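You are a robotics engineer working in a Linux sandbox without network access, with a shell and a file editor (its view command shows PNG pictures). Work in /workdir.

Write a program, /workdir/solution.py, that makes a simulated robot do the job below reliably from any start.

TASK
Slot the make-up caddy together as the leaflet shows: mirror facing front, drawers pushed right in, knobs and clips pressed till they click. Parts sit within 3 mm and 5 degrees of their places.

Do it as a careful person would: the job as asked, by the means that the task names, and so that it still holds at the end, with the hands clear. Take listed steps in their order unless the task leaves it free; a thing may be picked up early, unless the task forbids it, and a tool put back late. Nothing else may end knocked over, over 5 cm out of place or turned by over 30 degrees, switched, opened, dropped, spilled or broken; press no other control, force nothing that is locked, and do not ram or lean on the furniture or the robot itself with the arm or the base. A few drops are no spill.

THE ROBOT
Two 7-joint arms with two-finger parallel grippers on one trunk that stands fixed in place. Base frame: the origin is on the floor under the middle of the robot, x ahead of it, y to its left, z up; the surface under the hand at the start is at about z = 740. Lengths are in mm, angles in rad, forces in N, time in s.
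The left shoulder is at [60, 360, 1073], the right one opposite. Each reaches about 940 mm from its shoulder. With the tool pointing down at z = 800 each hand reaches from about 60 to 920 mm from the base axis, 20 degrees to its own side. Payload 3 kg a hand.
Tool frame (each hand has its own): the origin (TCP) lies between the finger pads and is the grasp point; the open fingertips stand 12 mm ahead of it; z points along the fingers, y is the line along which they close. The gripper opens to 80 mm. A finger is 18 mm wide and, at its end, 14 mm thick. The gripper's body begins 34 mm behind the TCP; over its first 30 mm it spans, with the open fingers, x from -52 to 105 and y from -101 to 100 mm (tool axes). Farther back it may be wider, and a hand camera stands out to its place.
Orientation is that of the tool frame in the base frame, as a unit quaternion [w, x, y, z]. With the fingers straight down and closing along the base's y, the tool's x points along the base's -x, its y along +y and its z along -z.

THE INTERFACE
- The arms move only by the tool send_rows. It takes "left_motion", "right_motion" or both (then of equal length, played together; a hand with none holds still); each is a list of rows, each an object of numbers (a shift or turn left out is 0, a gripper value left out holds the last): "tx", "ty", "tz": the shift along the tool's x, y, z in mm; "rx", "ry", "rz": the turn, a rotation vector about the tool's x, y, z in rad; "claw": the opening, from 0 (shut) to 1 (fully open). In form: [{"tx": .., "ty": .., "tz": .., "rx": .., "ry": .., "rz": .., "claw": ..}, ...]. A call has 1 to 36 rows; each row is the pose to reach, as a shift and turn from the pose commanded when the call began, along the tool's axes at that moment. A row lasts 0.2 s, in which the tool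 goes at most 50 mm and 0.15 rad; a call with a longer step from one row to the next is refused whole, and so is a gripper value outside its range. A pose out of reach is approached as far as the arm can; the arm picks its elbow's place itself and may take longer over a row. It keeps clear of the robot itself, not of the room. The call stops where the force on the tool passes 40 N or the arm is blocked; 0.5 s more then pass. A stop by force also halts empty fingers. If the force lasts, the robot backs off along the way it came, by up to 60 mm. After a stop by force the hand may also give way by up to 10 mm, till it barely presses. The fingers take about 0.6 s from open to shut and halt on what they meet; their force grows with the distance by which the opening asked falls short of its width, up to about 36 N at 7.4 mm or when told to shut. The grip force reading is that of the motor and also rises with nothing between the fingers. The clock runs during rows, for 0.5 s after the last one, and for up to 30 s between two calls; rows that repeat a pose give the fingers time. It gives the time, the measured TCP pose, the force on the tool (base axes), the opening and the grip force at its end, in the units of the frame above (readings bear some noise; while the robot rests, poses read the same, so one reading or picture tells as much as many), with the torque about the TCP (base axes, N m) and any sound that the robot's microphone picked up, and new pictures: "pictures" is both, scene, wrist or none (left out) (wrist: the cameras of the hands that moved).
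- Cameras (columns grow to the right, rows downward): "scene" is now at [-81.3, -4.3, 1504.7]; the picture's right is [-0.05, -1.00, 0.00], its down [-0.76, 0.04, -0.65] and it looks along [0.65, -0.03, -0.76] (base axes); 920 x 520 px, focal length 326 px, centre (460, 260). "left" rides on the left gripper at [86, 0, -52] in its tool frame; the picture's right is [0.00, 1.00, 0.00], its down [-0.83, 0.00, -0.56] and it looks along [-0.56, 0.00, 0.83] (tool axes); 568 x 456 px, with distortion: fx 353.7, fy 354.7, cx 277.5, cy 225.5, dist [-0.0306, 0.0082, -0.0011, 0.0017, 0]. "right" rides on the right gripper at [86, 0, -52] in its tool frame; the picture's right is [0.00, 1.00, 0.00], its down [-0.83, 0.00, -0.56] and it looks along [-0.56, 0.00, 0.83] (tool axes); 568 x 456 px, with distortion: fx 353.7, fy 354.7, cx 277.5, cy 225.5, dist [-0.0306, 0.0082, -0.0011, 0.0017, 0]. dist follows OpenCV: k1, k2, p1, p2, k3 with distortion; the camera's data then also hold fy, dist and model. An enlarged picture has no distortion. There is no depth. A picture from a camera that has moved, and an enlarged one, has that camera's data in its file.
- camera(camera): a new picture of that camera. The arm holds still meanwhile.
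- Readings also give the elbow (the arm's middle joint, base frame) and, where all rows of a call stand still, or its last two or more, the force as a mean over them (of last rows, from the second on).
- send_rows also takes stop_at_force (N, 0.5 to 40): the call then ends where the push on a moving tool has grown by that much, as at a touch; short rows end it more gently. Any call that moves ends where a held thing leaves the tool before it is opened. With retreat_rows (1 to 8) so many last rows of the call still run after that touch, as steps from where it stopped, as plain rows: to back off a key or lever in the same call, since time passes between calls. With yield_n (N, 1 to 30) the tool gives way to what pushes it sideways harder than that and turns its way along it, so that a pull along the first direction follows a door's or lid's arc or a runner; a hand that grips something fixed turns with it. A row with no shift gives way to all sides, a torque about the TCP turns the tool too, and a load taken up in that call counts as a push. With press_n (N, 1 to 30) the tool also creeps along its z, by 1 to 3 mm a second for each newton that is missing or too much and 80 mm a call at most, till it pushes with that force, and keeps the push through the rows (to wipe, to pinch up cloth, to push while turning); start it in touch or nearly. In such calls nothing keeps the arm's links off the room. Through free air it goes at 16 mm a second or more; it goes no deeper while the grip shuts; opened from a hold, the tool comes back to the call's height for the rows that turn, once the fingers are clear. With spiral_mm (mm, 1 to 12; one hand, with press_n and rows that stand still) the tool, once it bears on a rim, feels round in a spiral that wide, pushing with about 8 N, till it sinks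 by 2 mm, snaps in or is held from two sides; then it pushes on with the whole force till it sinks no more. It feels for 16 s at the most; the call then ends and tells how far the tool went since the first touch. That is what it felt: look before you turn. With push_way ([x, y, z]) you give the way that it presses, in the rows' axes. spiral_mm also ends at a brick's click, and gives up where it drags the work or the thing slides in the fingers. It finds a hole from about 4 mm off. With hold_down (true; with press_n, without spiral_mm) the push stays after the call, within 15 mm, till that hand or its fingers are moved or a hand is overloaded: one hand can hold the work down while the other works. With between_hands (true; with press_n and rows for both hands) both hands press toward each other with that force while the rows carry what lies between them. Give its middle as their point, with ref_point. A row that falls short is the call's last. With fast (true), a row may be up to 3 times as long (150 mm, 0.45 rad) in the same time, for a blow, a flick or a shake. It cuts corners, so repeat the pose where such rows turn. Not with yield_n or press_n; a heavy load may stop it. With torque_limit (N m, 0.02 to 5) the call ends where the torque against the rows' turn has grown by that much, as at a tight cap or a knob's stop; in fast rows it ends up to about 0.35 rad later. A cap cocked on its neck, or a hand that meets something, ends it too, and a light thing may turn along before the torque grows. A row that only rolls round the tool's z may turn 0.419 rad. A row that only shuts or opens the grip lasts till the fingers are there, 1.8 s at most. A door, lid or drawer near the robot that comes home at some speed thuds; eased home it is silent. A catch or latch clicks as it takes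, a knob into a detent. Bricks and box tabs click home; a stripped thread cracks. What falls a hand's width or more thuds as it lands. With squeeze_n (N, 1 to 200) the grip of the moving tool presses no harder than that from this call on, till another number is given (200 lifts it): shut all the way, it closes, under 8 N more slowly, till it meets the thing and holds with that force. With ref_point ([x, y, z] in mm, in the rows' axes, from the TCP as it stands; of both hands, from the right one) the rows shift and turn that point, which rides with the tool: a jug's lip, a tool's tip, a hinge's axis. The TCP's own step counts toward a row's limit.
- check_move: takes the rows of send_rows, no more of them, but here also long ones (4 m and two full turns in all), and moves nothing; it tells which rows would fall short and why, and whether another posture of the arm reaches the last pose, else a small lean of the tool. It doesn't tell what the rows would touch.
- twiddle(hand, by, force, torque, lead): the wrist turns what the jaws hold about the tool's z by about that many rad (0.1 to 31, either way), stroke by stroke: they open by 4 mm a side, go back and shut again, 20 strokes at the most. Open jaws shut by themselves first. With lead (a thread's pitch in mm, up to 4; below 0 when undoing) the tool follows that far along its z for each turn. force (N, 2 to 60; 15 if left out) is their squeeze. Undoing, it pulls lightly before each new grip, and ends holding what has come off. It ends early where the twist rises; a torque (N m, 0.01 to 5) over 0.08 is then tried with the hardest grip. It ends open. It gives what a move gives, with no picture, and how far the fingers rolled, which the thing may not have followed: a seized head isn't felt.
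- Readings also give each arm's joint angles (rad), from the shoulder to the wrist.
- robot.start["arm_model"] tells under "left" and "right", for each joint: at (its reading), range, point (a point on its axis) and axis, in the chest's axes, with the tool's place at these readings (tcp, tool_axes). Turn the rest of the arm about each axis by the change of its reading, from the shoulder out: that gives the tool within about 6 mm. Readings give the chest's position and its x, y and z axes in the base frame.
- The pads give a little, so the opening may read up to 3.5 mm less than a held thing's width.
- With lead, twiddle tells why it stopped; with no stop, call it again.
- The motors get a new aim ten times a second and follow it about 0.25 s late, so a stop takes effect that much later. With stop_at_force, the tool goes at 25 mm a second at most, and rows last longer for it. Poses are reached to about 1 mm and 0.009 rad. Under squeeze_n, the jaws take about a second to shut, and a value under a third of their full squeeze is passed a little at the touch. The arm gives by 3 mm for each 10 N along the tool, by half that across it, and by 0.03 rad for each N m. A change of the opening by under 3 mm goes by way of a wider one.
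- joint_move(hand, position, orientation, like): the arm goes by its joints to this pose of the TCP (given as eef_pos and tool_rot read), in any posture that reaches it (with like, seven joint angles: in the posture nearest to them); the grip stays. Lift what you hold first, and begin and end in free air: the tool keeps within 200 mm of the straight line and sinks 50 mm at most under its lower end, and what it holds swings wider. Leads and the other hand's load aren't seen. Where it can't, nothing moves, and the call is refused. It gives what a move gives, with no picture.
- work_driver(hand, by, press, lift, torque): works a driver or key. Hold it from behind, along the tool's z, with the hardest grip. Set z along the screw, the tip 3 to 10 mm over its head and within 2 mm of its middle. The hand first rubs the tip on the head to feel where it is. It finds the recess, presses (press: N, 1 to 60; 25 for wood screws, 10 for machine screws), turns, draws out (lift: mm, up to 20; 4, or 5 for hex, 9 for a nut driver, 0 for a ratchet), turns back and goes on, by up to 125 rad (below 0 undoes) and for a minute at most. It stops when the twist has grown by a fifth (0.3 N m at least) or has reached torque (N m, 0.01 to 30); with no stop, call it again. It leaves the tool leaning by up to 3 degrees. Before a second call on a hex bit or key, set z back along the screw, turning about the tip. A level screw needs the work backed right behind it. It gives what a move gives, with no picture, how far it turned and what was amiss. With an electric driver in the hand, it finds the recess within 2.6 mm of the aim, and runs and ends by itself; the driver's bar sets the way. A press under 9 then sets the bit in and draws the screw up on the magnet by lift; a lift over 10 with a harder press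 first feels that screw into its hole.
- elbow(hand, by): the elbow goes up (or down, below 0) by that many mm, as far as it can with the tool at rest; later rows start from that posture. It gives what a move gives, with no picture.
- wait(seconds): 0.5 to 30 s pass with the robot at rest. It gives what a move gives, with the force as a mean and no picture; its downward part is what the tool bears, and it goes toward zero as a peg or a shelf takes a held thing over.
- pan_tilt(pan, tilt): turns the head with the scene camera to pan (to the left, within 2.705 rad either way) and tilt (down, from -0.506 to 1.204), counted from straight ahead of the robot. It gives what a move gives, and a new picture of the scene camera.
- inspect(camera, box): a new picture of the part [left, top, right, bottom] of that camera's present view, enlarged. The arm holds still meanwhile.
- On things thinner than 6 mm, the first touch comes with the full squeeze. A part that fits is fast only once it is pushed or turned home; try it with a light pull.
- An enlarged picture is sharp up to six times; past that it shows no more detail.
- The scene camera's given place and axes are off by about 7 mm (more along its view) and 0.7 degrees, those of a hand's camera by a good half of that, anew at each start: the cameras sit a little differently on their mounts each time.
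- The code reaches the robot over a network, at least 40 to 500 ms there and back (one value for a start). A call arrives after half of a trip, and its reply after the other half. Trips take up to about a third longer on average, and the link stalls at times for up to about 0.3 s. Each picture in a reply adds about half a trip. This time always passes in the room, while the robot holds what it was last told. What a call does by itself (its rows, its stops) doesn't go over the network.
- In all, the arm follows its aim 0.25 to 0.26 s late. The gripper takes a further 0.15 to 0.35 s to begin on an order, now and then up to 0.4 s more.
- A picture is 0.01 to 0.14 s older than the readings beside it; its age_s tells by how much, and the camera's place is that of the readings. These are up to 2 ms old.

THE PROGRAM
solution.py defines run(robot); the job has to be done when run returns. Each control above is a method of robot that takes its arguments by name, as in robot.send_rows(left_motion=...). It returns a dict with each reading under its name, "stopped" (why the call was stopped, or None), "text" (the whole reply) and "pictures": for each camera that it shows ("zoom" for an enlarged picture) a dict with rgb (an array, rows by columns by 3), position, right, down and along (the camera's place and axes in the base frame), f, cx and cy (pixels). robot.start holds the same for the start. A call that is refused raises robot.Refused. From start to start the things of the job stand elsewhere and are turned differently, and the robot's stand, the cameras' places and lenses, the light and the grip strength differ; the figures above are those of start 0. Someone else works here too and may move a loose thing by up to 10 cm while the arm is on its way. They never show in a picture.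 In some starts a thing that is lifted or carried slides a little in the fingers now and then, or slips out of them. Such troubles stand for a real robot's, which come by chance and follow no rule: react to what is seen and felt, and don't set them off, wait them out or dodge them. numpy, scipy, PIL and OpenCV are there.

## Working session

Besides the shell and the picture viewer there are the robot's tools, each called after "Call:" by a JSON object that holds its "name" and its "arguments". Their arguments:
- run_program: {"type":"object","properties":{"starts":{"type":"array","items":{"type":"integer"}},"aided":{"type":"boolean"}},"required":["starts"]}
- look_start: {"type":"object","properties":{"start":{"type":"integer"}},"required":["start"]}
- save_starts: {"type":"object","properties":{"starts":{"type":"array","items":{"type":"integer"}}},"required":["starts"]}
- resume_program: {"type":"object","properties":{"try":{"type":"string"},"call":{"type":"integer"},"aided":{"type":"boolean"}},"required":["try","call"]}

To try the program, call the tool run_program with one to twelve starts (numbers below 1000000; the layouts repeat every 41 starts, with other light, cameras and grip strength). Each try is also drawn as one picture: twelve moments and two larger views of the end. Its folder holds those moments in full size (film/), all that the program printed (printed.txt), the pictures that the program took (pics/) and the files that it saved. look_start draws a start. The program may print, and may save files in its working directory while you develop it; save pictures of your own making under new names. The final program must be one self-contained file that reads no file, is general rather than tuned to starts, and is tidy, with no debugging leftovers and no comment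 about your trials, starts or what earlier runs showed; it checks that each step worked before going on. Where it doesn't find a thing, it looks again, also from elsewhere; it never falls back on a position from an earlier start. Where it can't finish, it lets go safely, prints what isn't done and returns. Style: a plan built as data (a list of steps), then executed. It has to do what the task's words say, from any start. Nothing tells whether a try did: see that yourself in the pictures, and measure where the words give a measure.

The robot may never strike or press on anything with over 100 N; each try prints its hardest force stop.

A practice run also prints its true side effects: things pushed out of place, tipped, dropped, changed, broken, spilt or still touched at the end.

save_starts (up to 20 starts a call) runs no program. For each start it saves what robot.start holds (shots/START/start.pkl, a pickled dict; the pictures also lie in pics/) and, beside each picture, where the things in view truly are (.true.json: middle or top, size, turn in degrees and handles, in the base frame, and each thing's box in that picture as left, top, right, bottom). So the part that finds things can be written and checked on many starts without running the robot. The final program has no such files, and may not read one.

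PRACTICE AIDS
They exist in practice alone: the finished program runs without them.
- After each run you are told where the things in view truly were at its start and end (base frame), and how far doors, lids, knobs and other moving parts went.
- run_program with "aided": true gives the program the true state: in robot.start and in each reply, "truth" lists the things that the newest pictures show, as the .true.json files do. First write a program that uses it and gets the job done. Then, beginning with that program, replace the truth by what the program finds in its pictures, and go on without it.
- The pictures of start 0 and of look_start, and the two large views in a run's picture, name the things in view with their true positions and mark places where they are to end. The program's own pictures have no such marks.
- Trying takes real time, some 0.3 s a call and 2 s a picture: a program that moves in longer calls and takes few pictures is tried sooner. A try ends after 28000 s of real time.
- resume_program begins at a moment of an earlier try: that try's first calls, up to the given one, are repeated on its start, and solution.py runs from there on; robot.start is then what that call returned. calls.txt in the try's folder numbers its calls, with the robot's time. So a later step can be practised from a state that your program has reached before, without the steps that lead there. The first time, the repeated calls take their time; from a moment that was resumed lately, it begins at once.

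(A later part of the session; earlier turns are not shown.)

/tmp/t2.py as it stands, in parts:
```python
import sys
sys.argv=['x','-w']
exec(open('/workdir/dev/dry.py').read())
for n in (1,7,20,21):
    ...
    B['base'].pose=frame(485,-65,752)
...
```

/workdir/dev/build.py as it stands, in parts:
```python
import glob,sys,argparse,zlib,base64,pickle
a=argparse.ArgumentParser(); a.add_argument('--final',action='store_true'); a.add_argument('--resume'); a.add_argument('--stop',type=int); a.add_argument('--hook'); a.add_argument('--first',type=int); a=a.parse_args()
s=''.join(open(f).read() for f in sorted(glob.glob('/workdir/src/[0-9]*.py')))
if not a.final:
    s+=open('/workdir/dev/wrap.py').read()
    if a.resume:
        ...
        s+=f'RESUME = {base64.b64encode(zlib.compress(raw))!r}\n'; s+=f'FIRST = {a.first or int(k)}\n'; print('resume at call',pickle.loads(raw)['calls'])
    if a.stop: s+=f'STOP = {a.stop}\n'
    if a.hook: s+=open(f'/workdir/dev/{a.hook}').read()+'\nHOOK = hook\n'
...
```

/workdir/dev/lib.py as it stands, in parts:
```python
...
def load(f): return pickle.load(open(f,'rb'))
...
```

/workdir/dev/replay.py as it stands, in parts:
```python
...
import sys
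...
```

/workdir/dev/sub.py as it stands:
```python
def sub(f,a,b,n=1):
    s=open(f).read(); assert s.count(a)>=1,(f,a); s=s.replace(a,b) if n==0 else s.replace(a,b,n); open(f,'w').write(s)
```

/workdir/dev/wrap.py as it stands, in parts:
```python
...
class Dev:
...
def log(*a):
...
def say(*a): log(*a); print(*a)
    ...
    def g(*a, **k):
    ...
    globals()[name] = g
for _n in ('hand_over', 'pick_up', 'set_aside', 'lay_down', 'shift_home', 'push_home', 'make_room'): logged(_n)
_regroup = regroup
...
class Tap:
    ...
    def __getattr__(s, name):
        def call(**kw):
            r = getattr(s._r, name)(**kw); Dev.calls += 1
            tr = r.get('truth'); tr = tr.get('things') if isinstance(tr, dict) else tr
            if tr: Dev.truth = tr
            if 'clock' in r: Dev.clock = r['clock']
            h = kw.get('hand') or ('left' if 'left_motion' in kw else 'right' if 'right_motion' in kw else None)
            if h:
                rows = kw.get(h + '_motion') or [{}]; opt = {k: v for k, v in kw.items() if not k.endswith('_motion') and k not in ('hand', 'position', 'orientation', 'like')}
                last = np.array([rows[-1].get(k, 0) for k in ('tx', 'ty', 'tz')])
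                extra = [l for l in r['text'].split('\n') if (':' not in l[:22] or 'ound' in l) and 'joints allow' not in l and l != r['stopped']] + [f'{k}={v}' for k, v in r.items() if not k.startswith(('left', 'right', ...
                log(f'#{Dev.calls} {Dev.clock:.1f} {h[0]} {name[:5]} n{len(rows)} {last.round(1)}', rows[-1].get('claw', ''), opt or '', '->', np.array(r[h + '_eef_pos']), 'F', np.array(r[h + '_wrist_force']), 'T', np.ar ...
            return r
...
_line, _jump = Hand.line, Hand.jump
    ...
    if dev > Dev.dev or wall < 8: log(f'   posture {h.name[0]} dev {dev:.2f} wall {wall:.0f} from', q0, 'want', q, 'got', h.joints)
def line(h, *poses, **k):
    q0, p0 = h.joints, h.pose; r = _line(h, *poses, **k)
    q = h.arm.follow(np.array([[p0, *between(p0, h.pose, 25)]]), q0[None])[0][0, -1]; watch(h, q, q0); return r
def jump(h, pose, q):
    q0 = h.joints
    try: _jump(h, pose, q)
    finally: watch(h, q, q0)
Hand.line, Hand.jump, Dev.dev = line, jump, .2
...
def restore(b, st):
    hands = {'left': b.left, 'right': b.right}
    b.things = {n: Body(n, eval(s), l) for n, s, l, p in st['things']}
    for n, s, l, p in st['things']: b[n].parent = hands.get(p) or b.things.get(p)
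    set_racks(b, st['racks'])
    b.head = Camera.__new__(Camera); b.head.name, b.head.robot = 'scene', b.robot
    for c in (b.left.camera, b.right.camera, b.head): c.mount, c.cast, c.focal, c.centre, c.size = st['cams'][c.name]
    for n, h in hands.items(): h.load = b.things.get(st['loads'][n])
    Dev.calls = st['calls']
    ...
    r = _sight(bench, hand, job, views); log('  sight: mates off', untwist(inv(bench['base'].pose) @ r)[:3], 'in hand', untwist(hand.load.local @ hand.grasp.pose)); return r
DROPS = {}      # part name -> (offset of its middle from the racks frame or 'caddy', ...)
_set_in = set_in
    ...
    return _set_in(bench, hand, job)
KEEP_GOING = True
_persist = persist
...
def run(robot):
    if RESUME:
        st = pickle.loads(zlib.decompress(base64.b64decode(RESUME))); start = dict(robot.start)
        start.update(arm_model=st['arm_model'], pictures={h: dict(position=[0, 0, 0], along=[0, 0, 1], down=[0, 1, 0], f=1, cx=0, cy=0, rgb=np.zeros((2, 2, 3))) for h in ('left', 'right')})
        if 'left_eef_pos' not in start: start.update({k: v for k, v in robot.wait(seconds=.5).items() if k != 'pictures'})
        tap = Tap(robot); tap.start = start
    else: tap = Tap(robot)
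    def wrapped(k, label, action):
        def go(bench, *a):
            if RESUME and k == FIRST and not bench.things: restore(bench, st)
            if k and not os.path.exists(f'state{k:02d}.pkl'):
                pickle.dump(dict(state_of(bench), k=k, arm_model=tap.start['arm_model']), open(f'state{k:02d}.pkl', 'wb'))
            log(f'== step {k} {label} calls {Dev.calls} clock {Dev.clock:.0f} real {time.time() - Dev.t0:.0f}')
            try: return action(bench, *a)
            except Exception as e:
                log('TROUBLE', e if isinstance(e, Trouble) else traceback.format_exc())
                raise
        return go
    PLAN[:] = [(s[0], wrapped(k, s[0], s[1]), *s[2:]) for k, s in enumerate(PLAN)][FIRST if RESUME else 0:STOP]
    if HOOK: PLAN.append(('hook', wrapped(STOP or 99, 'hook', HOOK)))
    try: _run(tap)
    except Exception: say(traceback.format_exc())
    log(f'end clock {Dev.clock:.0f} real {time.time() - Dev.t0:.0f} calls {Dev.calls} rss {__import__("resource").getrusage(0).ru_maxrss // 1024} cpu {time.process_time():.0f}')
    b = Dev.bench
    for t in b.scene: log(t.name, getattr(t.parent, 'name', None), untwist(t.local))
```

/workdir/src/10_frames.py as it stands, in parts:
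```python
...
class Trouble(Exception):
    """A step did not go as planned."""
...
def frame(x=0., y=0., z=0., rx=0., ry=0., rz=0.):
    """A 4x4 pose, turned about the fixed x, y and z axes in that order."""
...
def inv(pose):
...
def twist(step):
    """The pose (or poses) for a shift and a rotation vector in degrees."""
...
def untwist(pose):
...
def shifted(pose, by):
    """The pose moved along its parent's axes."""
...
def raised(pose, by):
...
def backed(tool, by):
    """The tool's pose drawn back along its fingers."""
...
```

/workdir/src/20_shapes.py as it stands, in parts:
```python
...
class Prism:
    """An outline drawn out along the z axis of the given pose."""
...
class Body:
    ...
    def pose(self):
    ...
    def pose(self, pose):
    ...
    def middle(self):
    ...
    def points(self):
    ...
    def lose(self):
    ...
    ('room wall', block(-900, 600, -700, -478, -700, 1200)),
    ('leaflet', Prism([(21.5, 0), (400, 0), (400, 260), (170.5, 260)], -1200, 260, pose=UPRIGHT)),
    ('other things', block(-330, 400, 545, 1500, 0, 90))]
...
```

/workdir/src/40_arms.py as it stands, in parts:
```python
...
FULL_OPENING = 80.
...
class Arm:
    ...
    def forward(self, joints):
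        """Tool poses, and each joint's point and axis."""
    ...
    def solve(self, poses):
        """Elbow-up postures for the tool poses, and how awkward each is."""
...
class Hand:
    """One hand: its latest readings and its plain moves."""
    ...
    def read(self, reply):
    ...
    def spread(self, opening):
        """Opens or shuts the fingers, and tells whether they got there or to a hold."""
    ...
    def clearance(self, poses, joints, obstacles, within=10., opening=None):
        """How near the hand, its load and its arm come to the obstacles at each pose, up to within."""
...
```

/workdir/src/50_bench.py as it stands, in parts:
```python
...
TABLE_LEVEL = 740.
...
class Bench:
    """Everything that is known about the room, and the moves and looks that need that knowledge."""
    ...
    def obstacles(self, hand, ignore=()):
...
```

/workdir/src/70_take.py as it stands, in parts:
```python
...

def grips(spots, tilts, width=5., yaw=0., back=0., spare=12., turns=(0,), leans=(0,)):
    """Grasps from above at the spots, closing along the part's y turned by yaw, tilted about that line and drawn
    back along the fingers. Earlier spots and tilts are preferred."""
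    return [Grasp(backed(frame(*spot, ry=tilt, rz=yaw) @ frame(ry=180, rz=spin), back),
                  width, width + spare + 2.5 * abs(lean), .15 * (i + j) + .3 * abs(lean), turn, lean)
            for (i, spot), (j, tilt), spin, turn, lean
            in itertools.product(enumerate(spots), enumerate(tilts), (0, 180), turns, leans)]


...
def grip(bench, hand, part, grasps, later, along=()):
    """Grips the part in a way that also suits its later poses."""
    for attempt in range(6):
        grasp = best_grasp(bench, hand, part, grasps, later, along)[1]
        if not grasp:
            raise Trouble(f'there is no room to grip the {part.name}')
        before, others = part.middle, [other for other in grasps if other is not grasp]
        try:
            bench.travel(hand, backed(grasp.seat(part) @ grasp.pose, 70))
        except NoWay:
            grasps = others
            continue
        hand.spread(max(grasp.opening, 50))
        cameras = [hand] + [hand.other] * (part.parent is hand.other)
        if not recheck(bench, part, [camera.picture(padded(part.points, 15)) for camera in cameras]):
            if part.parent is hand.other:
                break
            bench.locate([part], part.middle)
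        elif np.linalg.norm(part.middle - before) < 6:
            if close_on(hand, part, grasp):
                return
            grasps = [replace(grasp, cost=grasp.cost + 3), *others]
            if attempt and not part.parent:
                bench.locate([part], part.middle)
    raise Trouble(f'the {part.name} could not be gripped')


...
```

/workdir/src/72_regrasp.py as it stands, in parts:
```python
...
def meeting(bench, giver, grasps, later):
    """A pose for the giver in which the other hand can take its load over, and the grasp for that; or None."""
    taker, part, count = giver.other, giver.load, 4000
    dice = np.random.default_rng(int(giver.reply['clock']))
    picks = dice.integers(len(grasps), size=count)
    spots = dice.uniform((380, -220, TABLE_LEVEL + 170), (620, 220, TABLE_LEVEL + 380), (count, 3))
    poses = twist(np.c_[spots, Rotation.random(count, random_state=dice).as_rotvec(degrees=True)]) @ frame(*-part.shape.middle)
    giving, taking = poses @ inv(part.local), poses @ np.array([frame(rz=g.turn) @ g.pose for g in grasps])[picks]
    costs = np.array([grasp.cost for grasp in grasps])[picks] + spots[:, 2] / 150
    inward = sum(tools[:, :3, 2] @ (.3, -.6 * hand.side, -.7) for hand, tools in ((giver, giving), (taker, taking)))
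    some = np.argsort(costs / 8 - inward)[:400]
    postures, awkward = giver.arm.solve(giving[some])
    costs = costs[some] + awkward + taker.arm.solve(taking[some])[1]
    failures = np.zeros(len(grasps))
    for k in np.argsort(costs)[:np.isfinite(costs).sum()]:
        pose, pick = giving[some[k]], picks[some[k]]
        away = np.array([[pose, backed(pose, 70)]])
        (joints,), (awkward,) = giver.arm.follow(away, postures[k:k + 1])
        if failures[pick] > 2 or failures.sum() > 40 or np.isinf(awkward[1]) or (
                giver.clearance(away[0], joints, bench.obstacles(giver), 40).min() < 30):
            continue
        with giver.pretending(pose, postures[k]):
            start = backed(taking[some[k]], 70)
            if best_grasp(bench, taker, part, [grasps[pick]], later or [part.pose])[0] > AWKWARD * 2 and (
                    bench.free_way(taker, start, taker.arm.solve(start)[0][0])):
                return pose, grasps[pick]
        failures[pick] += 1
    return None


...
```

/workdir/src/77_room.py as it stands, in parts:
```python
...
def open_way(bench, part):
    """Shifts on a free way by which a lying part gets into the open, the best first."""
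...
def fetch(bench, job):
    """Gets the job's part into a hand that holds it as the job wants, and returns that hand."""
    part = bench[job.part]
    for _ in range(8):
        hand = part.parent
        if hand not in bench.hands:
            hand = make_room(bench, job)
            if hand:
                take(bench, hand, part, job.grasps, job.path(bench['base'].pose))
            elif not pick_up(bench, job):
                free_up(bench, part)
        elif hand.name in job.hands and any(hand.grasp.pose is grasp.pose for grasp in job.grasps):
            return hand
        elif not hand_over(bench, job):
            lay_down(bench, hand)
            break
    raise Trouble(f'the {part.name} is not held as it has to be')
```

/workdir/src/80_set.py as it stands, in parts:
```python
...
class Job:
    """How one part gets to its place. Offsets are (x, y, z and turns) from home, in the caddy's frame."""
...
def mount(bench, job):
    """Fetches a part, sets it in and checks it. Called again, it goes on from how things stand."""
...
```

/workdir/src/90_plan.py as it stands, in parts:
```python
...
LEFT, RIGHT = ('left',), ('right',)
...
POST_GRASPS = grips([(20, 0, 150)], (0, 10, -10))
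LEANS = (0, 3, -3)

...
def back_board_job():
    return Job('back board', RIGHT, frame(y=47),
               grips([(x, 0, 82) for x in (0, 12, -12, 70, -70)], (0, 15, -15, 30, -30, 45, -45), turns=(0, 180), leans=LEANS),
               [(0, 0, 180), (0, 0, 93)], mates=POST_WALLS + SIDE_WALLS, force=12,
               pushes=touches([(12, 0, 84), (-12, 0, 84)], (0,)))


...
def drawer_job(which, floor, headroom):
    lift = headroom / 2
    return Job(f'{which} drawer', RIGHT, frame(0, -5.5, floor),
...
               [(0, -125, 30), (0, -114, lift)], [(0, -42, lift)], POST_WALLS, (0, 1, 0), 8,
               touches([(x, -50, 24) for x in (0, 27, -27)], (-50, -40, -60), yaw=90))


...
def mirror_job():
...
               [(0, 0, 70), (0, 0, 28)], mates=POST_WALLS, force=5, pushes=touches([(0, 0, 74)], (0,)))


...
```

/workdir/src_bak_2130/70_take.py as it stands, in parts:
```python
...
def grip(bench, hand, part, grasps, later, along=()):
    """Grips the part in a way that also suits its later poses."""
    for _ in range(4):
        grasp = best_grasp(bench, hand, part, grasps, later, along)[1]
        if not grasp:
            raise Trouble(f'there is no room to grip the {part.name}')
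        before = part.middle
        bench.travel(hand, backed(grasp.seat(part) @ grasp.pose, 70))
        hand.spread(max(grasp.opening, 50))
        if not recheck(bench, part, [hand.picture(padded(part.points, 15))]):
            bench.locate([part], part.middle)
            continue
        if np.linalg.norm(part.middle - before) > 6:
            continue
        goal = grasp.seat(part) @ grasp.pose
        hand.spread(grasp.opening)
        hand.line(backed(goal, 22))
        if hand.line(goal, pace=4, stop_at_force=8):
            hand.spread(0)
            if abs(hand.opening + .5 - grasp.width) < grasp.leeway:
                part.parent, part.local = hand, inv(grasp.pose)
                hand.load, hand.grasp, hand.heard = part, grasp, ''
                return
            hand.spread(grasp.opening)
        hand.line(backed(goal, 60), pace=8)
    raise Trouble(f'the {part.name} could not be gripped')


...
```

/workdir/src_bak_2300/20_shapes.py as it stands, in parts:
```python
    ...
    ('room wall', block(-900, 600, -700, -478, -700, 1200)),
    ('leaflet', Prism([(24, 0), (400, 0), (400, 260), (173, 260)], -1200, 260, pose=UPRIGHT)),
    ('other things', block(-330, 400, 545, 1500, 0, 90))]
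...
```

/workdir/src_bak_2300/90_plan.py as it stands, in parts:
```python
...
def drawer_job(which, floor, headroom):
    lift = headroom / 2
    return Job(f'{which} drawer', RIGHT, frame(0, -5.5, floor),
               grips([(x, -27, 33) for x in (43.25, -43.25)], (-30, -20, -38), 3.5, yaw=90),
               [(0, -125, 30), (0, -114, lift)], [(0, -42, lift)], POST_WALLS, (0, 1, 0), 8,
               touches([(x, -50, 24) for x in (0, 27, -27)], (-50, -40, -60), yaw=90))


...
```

View /tmp/a.jpg

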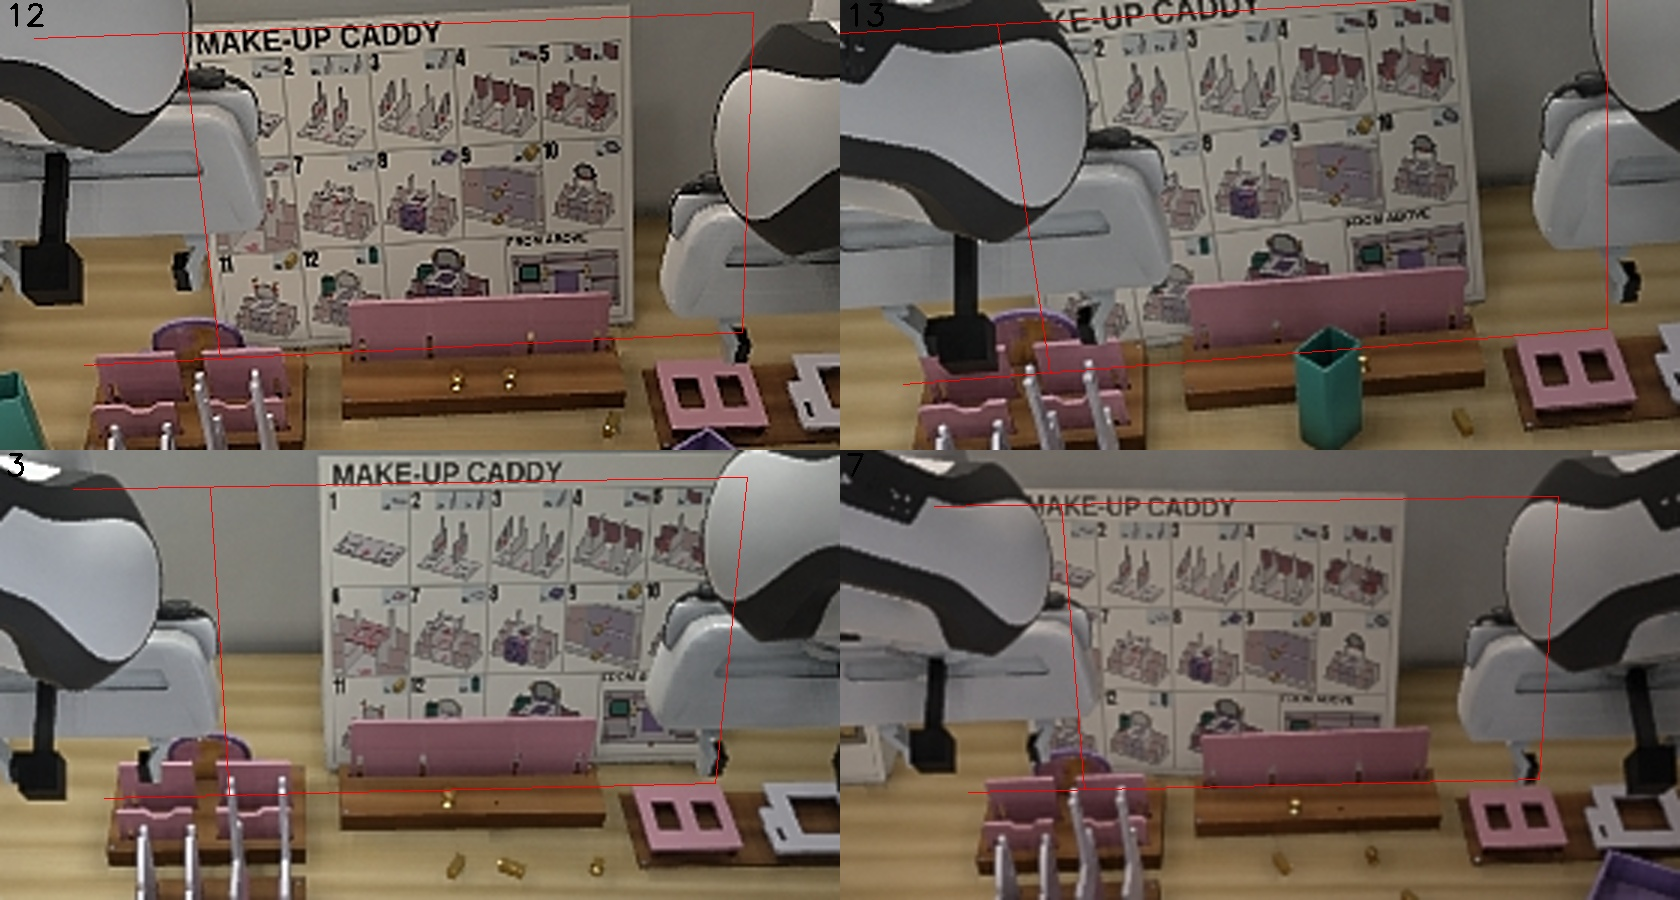

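```bash
cd /workdir && cat > /tmp/e4.py <<'E'
exec(open('dev/sub.py').read())
S,A,Bn,T,R,M,P,Q='src/20_shapes.py','src/40_arms.py','src/50_bench.py','src/70_take.py','src/77_room.py','src/80_set.py','src/90_plan.py','src/72_regrasp.py'
sub(S,"Prism([(21.5, 0), (400, 0), (400, 260), (170.5, 260)]","Prism([(24, 0), (400, 0), (400, 260), (173, 260)]")
sub(T,"turns=(0,), leans=(0,)):","turns=(0,), leans=(0,), cost=0.):")
sub(T,".15 * (i + j) + .3 * abs(lean), turn","cost + .15 * (i + j) + .3 * abs(lean), turn")
sub(T,"""            grasps = [replace(grasp, cost=grasp.cost + 3), *others]
""","""            grasps = [replace(g, cost=g.cost + 3 * np.allclose(g.pose[:3, 3], grasp.pose[:3, 3])) for g in grasps]
""")
sub(T,"""        before, others = part.middle, [other for other in grasps if other is not grasp]
""","""        before = part.middle
""")
sub(T,"            grasps = others\n","            grasps = [other for other in grasps if other is not grasp]\n")
sub(P,"""    return Job('mirror', LEFT, frame(0, 20, 112), grips([(0, 0, 73), (0, 0, 77)], (0, 15, -15, 30, -30, 45, -45), 6, leans=LEANS),
""","""    return Job('mirror', LEFT, frame(0, 20, 112),
               grips([(0, 0, 73)], TILTS, 6, leans=LEANS) + grips([(0, 0, 77.5)], TILTS, 6, leans=LEANS, cost=3.5),
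""")
sub(P,"""               grips([(x, 0, 82) for x in (0, 12, -12, 70, -70)], (0, 15, -15, 30, -30, 45, -45), turns=(0, 180), leans=LEANS),
""","""               grips([(x, 0, 82) for x in (0, 12, -12, 70, -70)], TILTS, turns=(0, 180), leans=LEANS)
               + grips([(x, 0, 86.5) for x in (0, 70, -70)], (0,), turns=(0, 180), leans=LEANS, cost=3.5),
""")
sub(P,"LEANS = (0, 3, -3)","TILTS, LEANS = (0, 15, -15, 30, -30, 45, -45), (0, 3, -3)")
sub(P,"grips([(x, -27, z) for z in (27, 33) for x in (43.25, -43.25)], (-30, -20, -38), 3.5, yaw=90),",
"""grips([(x, -24, 28) for x in (43.25, -43.25)], (-30, -20), 3.5, yaw=90)
               + grips([(x, -27, 33) for x in (43.25, -43.25)], (-30, -20, -38), 3.5, yaw=90, cost=1),""")
E
python /tmp/e4.py; python /tmp/t2.py | sed "s/'//g" | cut -c1-150; (python dev/dry.py 1 3 7 -v > /tmp/d1.txt 2>&1 &  python dev/dry.py 9 20 4 > /tmp/d2.txt 2>&1; wait); grep -A4 "^   lower drawer\|^   upper drawer\|^   mirror\|^   cup" /tmp/d1.txt | grep "drawer -\|mirror -\|cup -" | uniq | cut -c1-140 | head -20;  grep "==\|!\|TROUBLE\|aside\|site \[" /tmp/d1.txt /tmp/d2.txt | cut -c13-150
```

```text
start 1 [843. -75. 740.]
back board 20 [(-2.1, [70.0, 0.0, 82.0], 0, 1, 0, 3), (-2.2, [-70.0, 0.0, 82.0], 0, 0, 180, 3), (-2.5, [70.0, 0.0, 82.0], 0, 0, 0, 3), (-2.6, [-70.0, 
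mirror 8 [(-3.4, [0.0, 0.0, 73.0], 0, 0, 0, 3), (-3.8, [0.0, 0.0, 73.0], 0, 1, 0, 3), (-4.9, [0.0, 0.0, 78.0], 0, 0, 0, 3), (-5.3, [0.0, 0.0, 78.0], 0
start 7 [843. -75. 740.]
back board 20 [(-2.1, [70.0, 0.0, 82.0], 0, 1, 0, 3), (-2.2, [-70.0, 0.0, 82.0], 0, 0, 180, 3), (-2.5, [70.0, 0.0, 82.0], 0, 0, 0, 3), (-2.6, [-70.0, 
mirror 8 [(-3.4, [0.0, 0.0, 73.0], 0, 0, 0, 3), (-3.8, [0.0, 0.0, 73.0], 0, 1, 0, 3), (-4.9, [0.0, 0.0, 78.0], 0, 0, 0, 3), (-5.3, [0.0, 0.0, 78.0], 0
start 20 [ 843. -125.  740.]
back board 40 [(-1.9, [70.0, 0.0, 82.0], 0, 1, 0, 3), (-1.9, [12.0, 0.0, 82.0], 0, 1, 0, 3), (-2.0, [-70.0, 0.0, 82.0], 0, 0, 180, 3), (-2.1, [0.0, 0.
mirror 6 [(-3.6, [0.0, 0.0, 73.0], 0, 0, 0, 3), (-4.1, [0.0, 0.0, 73.0], 0, 1, 0, 3), (-5.1, [0.0, 0.0, 78.0], 0, 0, 0, 3), (-5.5, [0.0, 0.0, 78.0], 0
start 21 [843. -75. 740.]
back board 20 [(-2.1, [70.0, 0.0, 82.0], 0, 1, 0, 3), (-2.2, [-70.0, 0.0, 82.0], 0, 0, 180, 3), (-2.5, [70.0, 0.0, 82.0], 0, 0, 0, 3), (-2.6, [-70.0, 
mirror 8 [(-3.4, [0.0, 0.0, 73.0], 0, 0, 0, 3), (-3.8, [0.0, 0.0, 73.0], 0, 1, 0, 3), (-4.9, [0.0, 0.0, 78.0], 0, 0, 0, 3), (-5.3, [0.0, 0.0, 78.0], 0
     right lower drawer -3.2 0.1s [ 43.25 -27.    33.  ] z [ 0.    0.62 -0.79] x [0.   0.79 0.62] turn 0 lean 0
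     right lower drawer -0.7 0.1s [ -0.   -59.96  32.36] z [ 0.    0.77 -0.64] x [0.   0.64 0.77] turn 0 lean 0
     right upper drawer -4.7 0.2s [-43.25 -27.    33.  ] z [ 0.    0.5  -0.87] x [0.   0.87 0.5 ] turn 0 lean 0
     right upper drawer -3.1 0.5s [ -0.   -61.26  30.5 ] z [ 0.    0.87 -0.5 ] x [0.   0.5  0.87] turn 0 lean 0
     left mirror -3.4 0.2s [ 0.  0. 73.] z [ 0.  0. -1.] x [-1.  0. -0.] turn 0 lean 3
     left cup -1.8 0.3s [ -7.    0.  100.5] z [ 0.57  0.   -0.82] x [ 0.82 -0.    0.57] turn 0 lean 0
     right lower drawer -4.9 0.1s [ 43.25 -27.    33.  ] z [ 0.    0.62 -0.79] x [0.   0.79 0.62] turn 0 lean 0
     right lower drawer -4.9 0.2s [ 43.25 -27.    33.  ] z [ 0.    0.62 -0.79] x [0.   0.79 0.62] turn 0 lean 0
     right lower drawer -0.6 0.0s [ -0.   -59.96  32.36] z [ 0.    0.77 -0.64] x [0.   0.64 0.77] turn 0 lean 0
     right upper drawer -3.4 0.1s [-43.25 -27.    33.  ] z [ 0.    0.62 -0.79] x [0.   0.79 0.62] turn 0 lean 0
     right upper drawer -3.0 0.5s [ -0.   -61.26  30.5 ] z [ 0.    0.87 -0.5 ] x [0.   0.5  0.87] turn 0 lean 0
     left mirror -3.3 0.2s [ 0.  0. 73.] z [ 0.  0. -1.] x [-1.  0. -0.] turn 0 lean 3
     left cup -1.6 0.4s [ -7.    0.  100.5] z [ 0.57  0.   -0.82] x [ 0.82 -0.    0.57] turn 0 lean 0
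     right lower drawer -inf 0.3s None
     right lower drawer -0.4 0.1s [43.25  0.   31.  ] z [-0.   -0.34 -0.94] x [-0.   -0.94  0.34] turn 0 lean 0
     right lower drawer -0.5 0.1s [43.25  0.   31.  ] z [-0.   -0.34 -0.94] x [-0.   -0.94  0.34] turn 0 lean 0
     right upper drawer -6.1 0.3s [ 43.25 -27.    33.  ] z [ 0.    0.34 -0.94] x [-0.   -0.94 -0.34] turn 0 lean 0
     right upper drawer -6.1 0.4s [ 43.25 -27.    33.  ] z [ 0.    0.34 -0.94] x [-0.   -0.94 -0.34] turn 0 lean 0
     right upper drawer -3.1 0.6s [ -0.   -61.26  30.5 ] z [ 0.    0.87 -0.5 ] x [0.   0.5  0.87] turn 0 lean 0
     left mirror -3.4 0.2s [ 0.  0. 73.] z [ 0.  0. -1.] x [-1.  0. -0.] turn 0 lean 3
== start 1
     aside clear the site : right clip [ 746.46 -108.15  746.25] -> [ 410.   -380.    746.25] True 4s
     aside clear the site : lower knob [641.59  -2.6  746.67] -> [ 670.   -200.    746.67] True 11s
   site [485.   -64.99  -0.  ] calls 582 63s
== start 3
   site [485.   -94.99  -0.  ] calls 542 47s
== start 7
     aside clear the site : right clip [ 671.15 -141.95  746.25] -> [410.   300.   746.25] True 4s
     aside clear the site : lower knob [645.11  14.8  746.67] -> [ 450.   -380.    746.67] True 6s
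     aside lower drawer : lower drawer [ 536.  -216.   758.5] -> [ 690.  -160.   758.5] True 2s
   site [485.   -64.99  -0.  ] calls 604 65s
== start 9
     aside clear the site : left clip [ 701.78 -146.09  746.25] -> [ 630.   -340.    746.25] True 33s
     aside clear round the caddy : cup [404.   122.   789.75] -> [430.   320.   789.75] True 1s
     aside lower drawer : lower drawer [ 503.  -289.   758.5] -> [ 390.  -380.   758.5] True 2s
     aside upper drawer : upper drawer [ 514.  -414.   758.5] -> [ 450.  -380.   758.5] True 1s
   site [485.   -64.99   0.  ] calls 616 89s
== start 20
     aside clear the site : lower knob [743.93 -32.88 751.  ] -> [ 410. -380.  751.] True 7s
     aside clear round the caddy : cup [413.   147.   789.75] -> [450.   300.   789.75] True 1s
     aside clear round the caddy : lower knob [ 410. -380.  751.] -> [ 670.   -311.21  746.67] True 13s
   ! upper drawer : right near other arm 10
   site [485.   -64.99  -0.  ] calls 623 75s
== start 4
     aside clear the site : right clip [660.99 -55.31 746.25] -> [660.99 -55.31 746.25] False 10s
     aside clear the site : lower knob [651.78 -90.92 746.67] -> [ 650.   -300.    746.67] True 11s
     aside clear round the caddy : right clip [660.99 -55.31 746.25] -> [590.   280.   746.25] True 10s
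     aside lower drawer : lower drawer [ 573.  -505.   758.5] -> [ 390.  -380.   758.5] True 2s
     aside upper drawer : upper drawer [ 503.  -394.   758.5] -> [ 450.  -380.   758.5] True 1s
   site [485.   -94.99  -0.  ] calls 599 86s
```

```bash
cd /workdir && python - <<'E'
exec(open('dev/sub.py').read())
sub('src/90_plan.py',"""grips([(x, -24, 28) for x in (43.25, -43.25)], (-30, -20), 3.5, yaw=90)
               + grips([(x, -27, 33) for x in (43.25, -43.25)], (-30, -20, -38), 3.5, yaw=90, cost=1),""","grips([(x, -27, 33) for x in (43.25, -43.25)], (-30, -20, -38), 3.5, yaw=90),")
E
cat > dev/t19.py <<'E'
import sys
sys.argv=['x','024_start5','11','0','-w']
exec(open('/workdir/dev/replay.py').read())
Hand.jump=_j
t=B['left pocket front']; builtins.print(untwist(inv(B.racks)@t.pose), t.middle)
_drag=drag
def drag(b,p):
    t0=time.time(); ws=open_way(b,p); builtins.print('ways',[w.round() for w in ws[:4]],time.time()-t0)
    def loc(s,bodies,spot,r=0): 
        p.pose=shifted(p.pose,spot-p.middle); p.pose=raised(p.pose,740-p.points[:,2].min())
    old,Bench.locate=Bench.locate,loc
    r=_drag(b,p); Bench.locate=old; builtins.print('drag',r,p.middle,time.time()-t0); return r
R.label='x'; mount(B,B.jobs['left pocket front']); builtins.print('done',t.parent.name)
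E
python dev/t19.py 2>&1 | cut -c1-200 | tail -30
```

```text
[-77.95 321.27  23.8  -83.05 -40.6   40.78] [700.31 207.85 763.98]
     aside x : cup [774.55 262.33 789.38] -> [450.   300.   789.95] True 1s
Traceback (most recent call last):
  File "/workdir/dev/t19.py", line 13, in <module>
    R.label='x'; mount(B,B.jobs['left pocket front']); builtins.print('done',t.parent.name)
                 ~~~~~^^^^^^^^^^^^^^^^^^^^^^^^^^^^^^^
  File "/workdir/src/80_set.py", line 274, in mount
    hand = fetch(bench, job)
  File "/workdir/src/77_room.py", line 246, in fetch
    raise Trouble(f'the {part.name} is not held as it has to be')
Trouble: the left pocket front is not held as it has to be
```

```bash
cd /workdir && cat >> dev/t19.py <<'E'
E
python - <<'E'
s=open('/workdir/dev/t19.py').read()
s=s.replace("R.label='x';","""_me=meeting
def meeting(b,giver,grasps,later):
    t0=time.time(); r=_me(b,giver,grasps,later); builtins.print('meeting',giver.name,'holds',untwist(giver.grasp.pose).round(),giver.grasp.width,len(grasps),later is None,r and untwist(r[1].pose).round(),f'{time.time()-t0:.0f}s'); return r
_ld=lay_down
def lay_down(b,h): builtins.print('lay down',h.name,untwist(h.grasp.pose).round()); _ld(b,h)
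R.label='x';""")
open('/workdir/dev/t19.py','w').write(s)
E
python dev/t19.py 2>&1 | cut -c1-200 | grep -v "^ *File\|~~\|raise"| tail -30
```

```text
[-77.95 321.27  23.8  -83.05 -40.6   40.78] [700.31 207.85 763.98]
     aside x : cup [774.55 262.33 789.38] -> [450.   300.   789.95] True 1s
meeting left holds [ -0. -13.  26. -80. -80. -62.] 72.0 172 True [  8.  -0. -10.   0.   0. 180.] 0s
meeting right holds [  8.  -0. -10.   0.   0. 180.] 5.000000000000002 2 False None 1s
meeting right holds [  8.  -0. -10.   0.   0. 180.] 5.000000000000002 272 True [ 15.   0.  45.   0. 135.   0.] 0s
meeting left holds [ 15.   0.  45.   0. 135.   0.] 5.0000000000000036 201 True [-24.  -0.  -4.   0.   0.   0.] 0s
meeting right holds [-24.  -0.  -4.   0.   0.   0.] 5.0000000000000036 2 False None 1s
meeting right holds [-24.  -0.  -4.   0.   0.   0.] 5.0000000000000036 233 True [-32.   0.  39. 127.   0. 127.] 0s
meeting left holds [-32.   0.  39. 127.   0. 127.] 5.0000000000000036 187 True [ 18.   0.  -2.   0. -15.   0.] 0s
meeting right holds [ 18.   0.  -2.   0. -15.   0.] 5.0000000000000036 2 False [ 10.   0.  48.   0. 180.   0.] 0s
Traceback (most recent call last):
Trouble: the left pocket front is not held as it has to be
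```

```bash
cd /workdir && python - <<'E'
s=open('/workdir/dev/t19.py').read()
s=s.replace("R.label='x';","""_b2=best_grasp
def best_grasp(b,h,p,gs,later,*a):
    m,g=_b2(b,h,p,gs,later,*a)
    if sys._getframe(1).f_code.co_name=='meeting' and len(later)>1:
        builtins.print('   bg',h.name,round(m,1),h.other.pose[:3,3].round(),h.other.pose[:3,2].round(1),h.other.joints.round(1)); 
        if m<-14: why(b,h,p,gs,later)
    return m,g
R.label='x';""")
open('/workdir/dev/t19b.py','w').write(s)
E
python dev/t19b.py 2>&1 | cut -c1-200 | grep -v "^ *File\|~~\|raise\|why"| head -32
```

```text
[-77.95 321.27  23.8  -83.05 -40.6   40.78] [700.31 207.85 763.98]
     aside x : cup [774.55 262.33 789.38] -> [450.   300.   789.95] True 1s
meeting left holds [ -0. -13.  26. -80. -80. -62.] 72.0 172 True [  8.  -0. -10.   0.   0. 180.] 0s
   bg left -inf [591. 161. 956.] [-0.   0.9 -0.4] [ 0.6  0.6  0.1  1.7  1.6  0.8 -0.4]
        [10.5  0.  48. ] z [ 0.  0. -1.] x [-1.  0. -0.] t0 l0 aw 0.7@2 other things@0:-96.1 table@0:-6.1 left side wall@6:2.5
   bg left -inf [413. 177. 919.] [-0.1  0.9 -0.5] [0.8 0.4 0.  2.1 1.9 0.7 1.2]
        [10.5  0.  48. ] z [-0.  0. -1.] x [ 1. -0. -0.] t0 l0 aw 0.7@2 table@0:-50.1 other things@0:-43.8 cup@2:-31.0 left post wall@6:-1.5
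   bg left -inf [ 604. -198.  911.] [ 0.2  1.  -0.1] [-0.1  0.5  0.1  2.2  1.6  1.4  0.6]
        [10.5  0.  48. ] z [ 0.  0. -1.] x [-1.  0. -0.] t0 l0 aw 0.9@2 right post wall@1:-2.3 left side wall@6:2.5
   bg left -inf [ 582. -170.  927.] [-0.   0.9 -0.3] [-0.   0.4  0.1  2.2  1.4  1.3 -1.1]
        [10.5  0.  48. ] z [ 0.  0. -1.] x [-1.  0. -0.] t0 l0 aw 1.3@2 wall rack@0:-13.7 back board@1:-2.5 right side wall@1:-2.5 right post wall@2:-2.2
   bg left -inf [626. -28. 957.] [-0.1  1.  -0.1] [ 0.2  0.6  0.1  1.9  1.6  1.4 -2. ]
        [10.5  0.  48. ] z [-0.  0. -1.] x [ 1. -0. -0.] t0 l0 aw 1.0@2 left post wall@6:-1.5 left side wall@6:2.5
   bg left -inf [612. 122. 957.] [-0.1  0.8 -0.5] [0.5 0.6 0.1 1.7 1.3 0.8 1.7]
        [10.5  0.  48. ] z [-0.  0. -1.] x [ 1. -0. -0.] t0 l0 aw 0.9@2 other things@0:-65.8 table@0:-46.0 cup@2:-29.5 left post wall@6:-1.5
meeting right holds [  8.  -0. -10.   0.   0. 180.] 5.000000000000002 2 False None 1s
meeting right holds [  8.  -0. -10.   0.   0. 180.] 5.000000000000002 272 True [ 15.   0.  45.   0. 135.   0.] 0s
meeting left holds [ 15.   0.  45.   0. 135.   0.] 5.0000000000000036 201 True [-24.  -0.  -4.   0.   0.   0.] 0s
   bg left -inf [605. 139. 991.] [ 0.   0.8 -0.5] [ 0.6  0.5  0.1  1.7  1.4  0.7 -1. ]
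        [10.5  0.  48. ] z [ 0.  0. -1.] x [-1.  0. -0.] t0 l0 aw 0.9@2 other things@0:-72.6 table@0:-20.8 cup@2:-7.3 left side wall@6:2.5
   bg left -inf [ 535.  169. 1001.] [-0.1  0.9 -0.5] [ 0.7  0.4  0.1  1.9  1.5  0.7 -1.1]
        [10.5  0.  48. ] z [-0.  0. -1.] x [ 1. -0. -0.] t0 l0 aw 0.8@2 other things@0:-74.4 cup@2:-27.4 left post wall@6:-1.5 left side wall@6:2.5
   bg left -inf [ 625. -158.  935.] [ 0.1  0.9 -0.4] [ 0.   0.4  0.1  2.1  1.4  1.1 -0.3]
        [10.5  0.  48. ] z [-0.  0. -1.] x [ 1. -0. -0.] t0 l0 aw 1.2@2 wall rack@0:-23.6 back board@1:-2.5 right post wall@2:-2.5 right side wall@2:-2.4
   bg left -inf [442. 215. 953.] [ 0.1  0.8 -0.6] [ 0.9  0.4  0.1  1.9  1.7  0.4 -2.2]
        [10.5  0.  48. ] z [-0.  0. -1.] x [ 1. -0. -0.] t0 l0 aw inf@0 other things@2:-119.5 table@0:-81.6 cup@1:-30.7 left post wall@6:-1.5
   bg left -inf [529. 167. 989.] [ 0.1  0.9 -0.5] [ 0.7  0.4  0.1  1.9  1.7  0.6 -0.8]
        [10.5  0.  48. ] z [ 0.  0. -1.] x [-1.  0. -0.] t0 l0 aw 1.1@2 other things@0:-84.9 cup@2:-11.9 left side wall@6:2.5
   bg left -inf [ 494. -115.  965.] [ 0.   1.  -0.3] [ 0.2  0.1  0.   2.5  1.6  1.2 -3. ]
        [10.5  0.  48. ] z [ 0.  0. -1.] x [-1.  0. -0.] t0 l0 aw 1.2@2 cup@0:-2.4 right post wall@1:-2.3 left post wall@2:-2.2 left side wall@6:2.5
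meeting right holds [-24.  -0.  -4.   0.   0.   0.] 5.0000000000000036 2 False None 1s
meeting right holds [-24.  -0.  -4.   0.   0.   0.] 5.0000000000000036 233 True [-32.   0.  39. 127.   0. 127.] 0s
```

```bash
cd /workdir && cat > /tmp/e5.py <<'E'
exec(open('dev/sub.py').read())
Q,R='src/72_regrasp.py','src/77_room.py'
sub(Q,"(620, 220, TABLE_LEVEL + 380), (count, 3))","(620, 220, TABLE_LEVEL + 450), (count, 3))")
sub(Q,"""    costs = costs[some] + awkward + taker.arm.solve(taking[some])[1]
""","""    starts = backed(taking[some], 70)
    joints, awkward_too = taker.arm.solve(starts)
    cramped = taker.clearance(starts, joints, bench.obstacles(taker, [part]), 40) < 35
    costs = np.where(cramped, np.inf, costs[some] + awkward + awkward_too)
""")
sub(Q,"failures[pick] > 2 or failures.sum() > 40","failures[pick] > max(2, 25 / len(grasps)) or failures.sum() > 50")
sub(R,"""    for _ in range(8):
        hand = part.parent""","""    for _ in range(10):
        hand = part.parent""")
E
python /tmp/e5.py; python dev/t19.py 2>&1 | cut -c1-200 | grep -v "^ *File\|~~\|raise\|why"| head -32; ls dev/t1[0-6].py; head -30 dev/t16.py
```

```text
[-77.95 321.27  23.8  -83.05 -40.6   40.78] [700.31 207.85 763.98]
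     aside x : cup [774.55 262.33 789.38] -> [450.   300.   789.95] True 1s
meeting left holds [ -0. -13.  26. -80. -80. -62.] 72.0 172 True [  3.  -0.  -6. -23.  -0. 178.] 0s
meeting right holds [  3.  -0.  -6. -23.  -0. 178.] 5.0000000000000036 2 False [ 10.   0.  48.   0. 180.   0.] 0s
done base
dev/t10.py
dev/t11.py
dev/t12.py
dev/t13.py
dev/t14.py
dev/t15.py
dev/t16.py
"""re-run logged seeks: t16.py PATTERN RUNGLOB"""
import os,sys,resource
os.environ['OMP_NUM_THREADS']=os.environ['OPENBLAS_NUM_THREADS']='1'
exec(open('/workdir/dev/lev.py').read().split("if __name__")[0])
import re
rss=lambda: resource.getrusage(resource.RUSAGE_SELF).ru_maxrss//1024
print('rss',rss())
class B: work_area=Bench.work_area
for r in sorted(glob.glob(f'runs/{sys.argv[2]}')):
  for l in open(f'{r}/log.txt'):
    m=re.match(r'  (f\d+) .* seek '+sys.argv[1],l)
    if m:
        views,sc,d=loadfit(f'{r}/{m[1]}.pkl'); n,s=d['find']; b=Body(n,eval(s)); B.racks=d['racks']
        group=[b]+[Body(n,eval(s),p,b) for n,s,p in d['riders']]
        t=time.time(); q,p=seek(group,views,list(sc.values()),d['spot'],d['radius'],B().work_area,d['hint'])
        print(r[5:],m[1],n,len(views),f'{q:.2f} {time.time()-t:.1f}s',untwist(p),'was',l.split(' q ')[1].strip(),'rss',rss(),views[0].size,flush=True)
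```

```bash
cd /workdir && python - <<'E'
s=open('dev/wrap.py').read()
a=s.index("DROPS = {}"); b=s.index("KEEP_GOING = True")
s=s[:a]+'''DROPS = {}      # part name -> number of the carrying move in which the fingers open
NDROPS = 0; DROPPABLE = ()
def plan_drops(start):
    dice = Dev.dice = np.random.default_rng(int(abs(sum(start['left_eef_pos']) * 1000 + sum(start['right_eef_pos']) * 77)) + NDROPS)
    for name in dice.choice(DROPPABLE, NDROPS, replace=False) if NDROPS else (): DROPS[str(name)] = int(dice.integers(1, 6))
    if DROPS: say('drops planned', DROPS)
def due(h):
    if h.load and h.load.name in DROPS and Dev.label == h.load.name and Dev.carrying:
        DROPS[h.load.name] -= 1
        return DROPS[h.load.name] <= 0
def drop(h):
    part = h.load; DROPS.pop(part.name); say('DEV DROP', part.name, 'from', part.middle.round())
    h.spread(FULL_OPENING); h.call('wait', seconds=1); h.load = None; part.lose()
    raise Trouble('dev drop')
_set_in, _post = set_in, post_observer
def set_in(bench, hand, job):
    Dev.carrying = True
    try: return _set_in(bench, hand, job)
    finally: Dev.carrying = False
def post_observer(bench, hand, *a):
    if hand.load and hand.load.name in DROPS: drop(hand)
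    return _post(bench, hand, *a)
Dev.carrying, Dev.label = False, None
'''+s[b:]
s=s.replace("""def line(h, *poses, **k):
    q0""","""def line(h, *poses, **k):
    if due(h):
        _line(h, h.aimed @ twist(untwist(inv(h.aimed) @ poses[0]) * Dev.dice.random())); drop(h)
    q0""")
s=s.replace("""def jump(h, pose, q):
    q0""","""def jump(h, pose, q):
    if due(h):
        q = h.joints + (q - h.joints) * Dev.dice.random(); _jump(h, h.arm.forward(q[None])[0][0], q); drop(h)
    q0""")
s=s.replace("""            log(f'== step {k}""","""            Dev.label = label; log(f'== step {k}""")
s=s.replace("    else: tap = Tap(robot)\n","    else: tap = Tap(robot)\n    plan_drops(tap.start)\n")
s=s.replace("'push_home', 'make_room')","'push_home', 'make_room', 'drag', 'free_up')")
s=s.replace("""            r = getattr(s._r, name)(**kw); Dev.calls += 1
""","""            try: r = getattr(s._r, name)(**kw); Dev.calls += 1
            except s.Refused as e: log('REFUSED', name, kw.get('hand'), np.array(kw.get('position', 0)), np.array(kw.get('like', 0)), str(e)[:200]); raise
""")
s=s.replace("""    for n, s, l, p in st['things']: b[n].parent = hands.get(p) or b.things.get(p)
""","""    for n, s, l, p in st['things']: b[n].parent = hands.get(p) or b.things.get(p); b[n].seated = b[n].clicked = p == 'base'
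""")
open('dev/wrap.py','w').write(s)
s=open('dev/build.py').read()
s=s.replace("a=a.parse_args()","a.add_argument('--set',default=''); a=a.parse_args()").replace("    if a.stop:","    s+=a.set+'\\n'\n    if a.stop:")
open('dev/build.py','w').write(s)
E
python dev/build.py --set "NDROPS = 2; DROPPABLE = [j.part for j in JOBS if 'post' not in j.part and 'back' not in j.part]"; cp -r src src_bak_0100
```

```text
2886 lines
```

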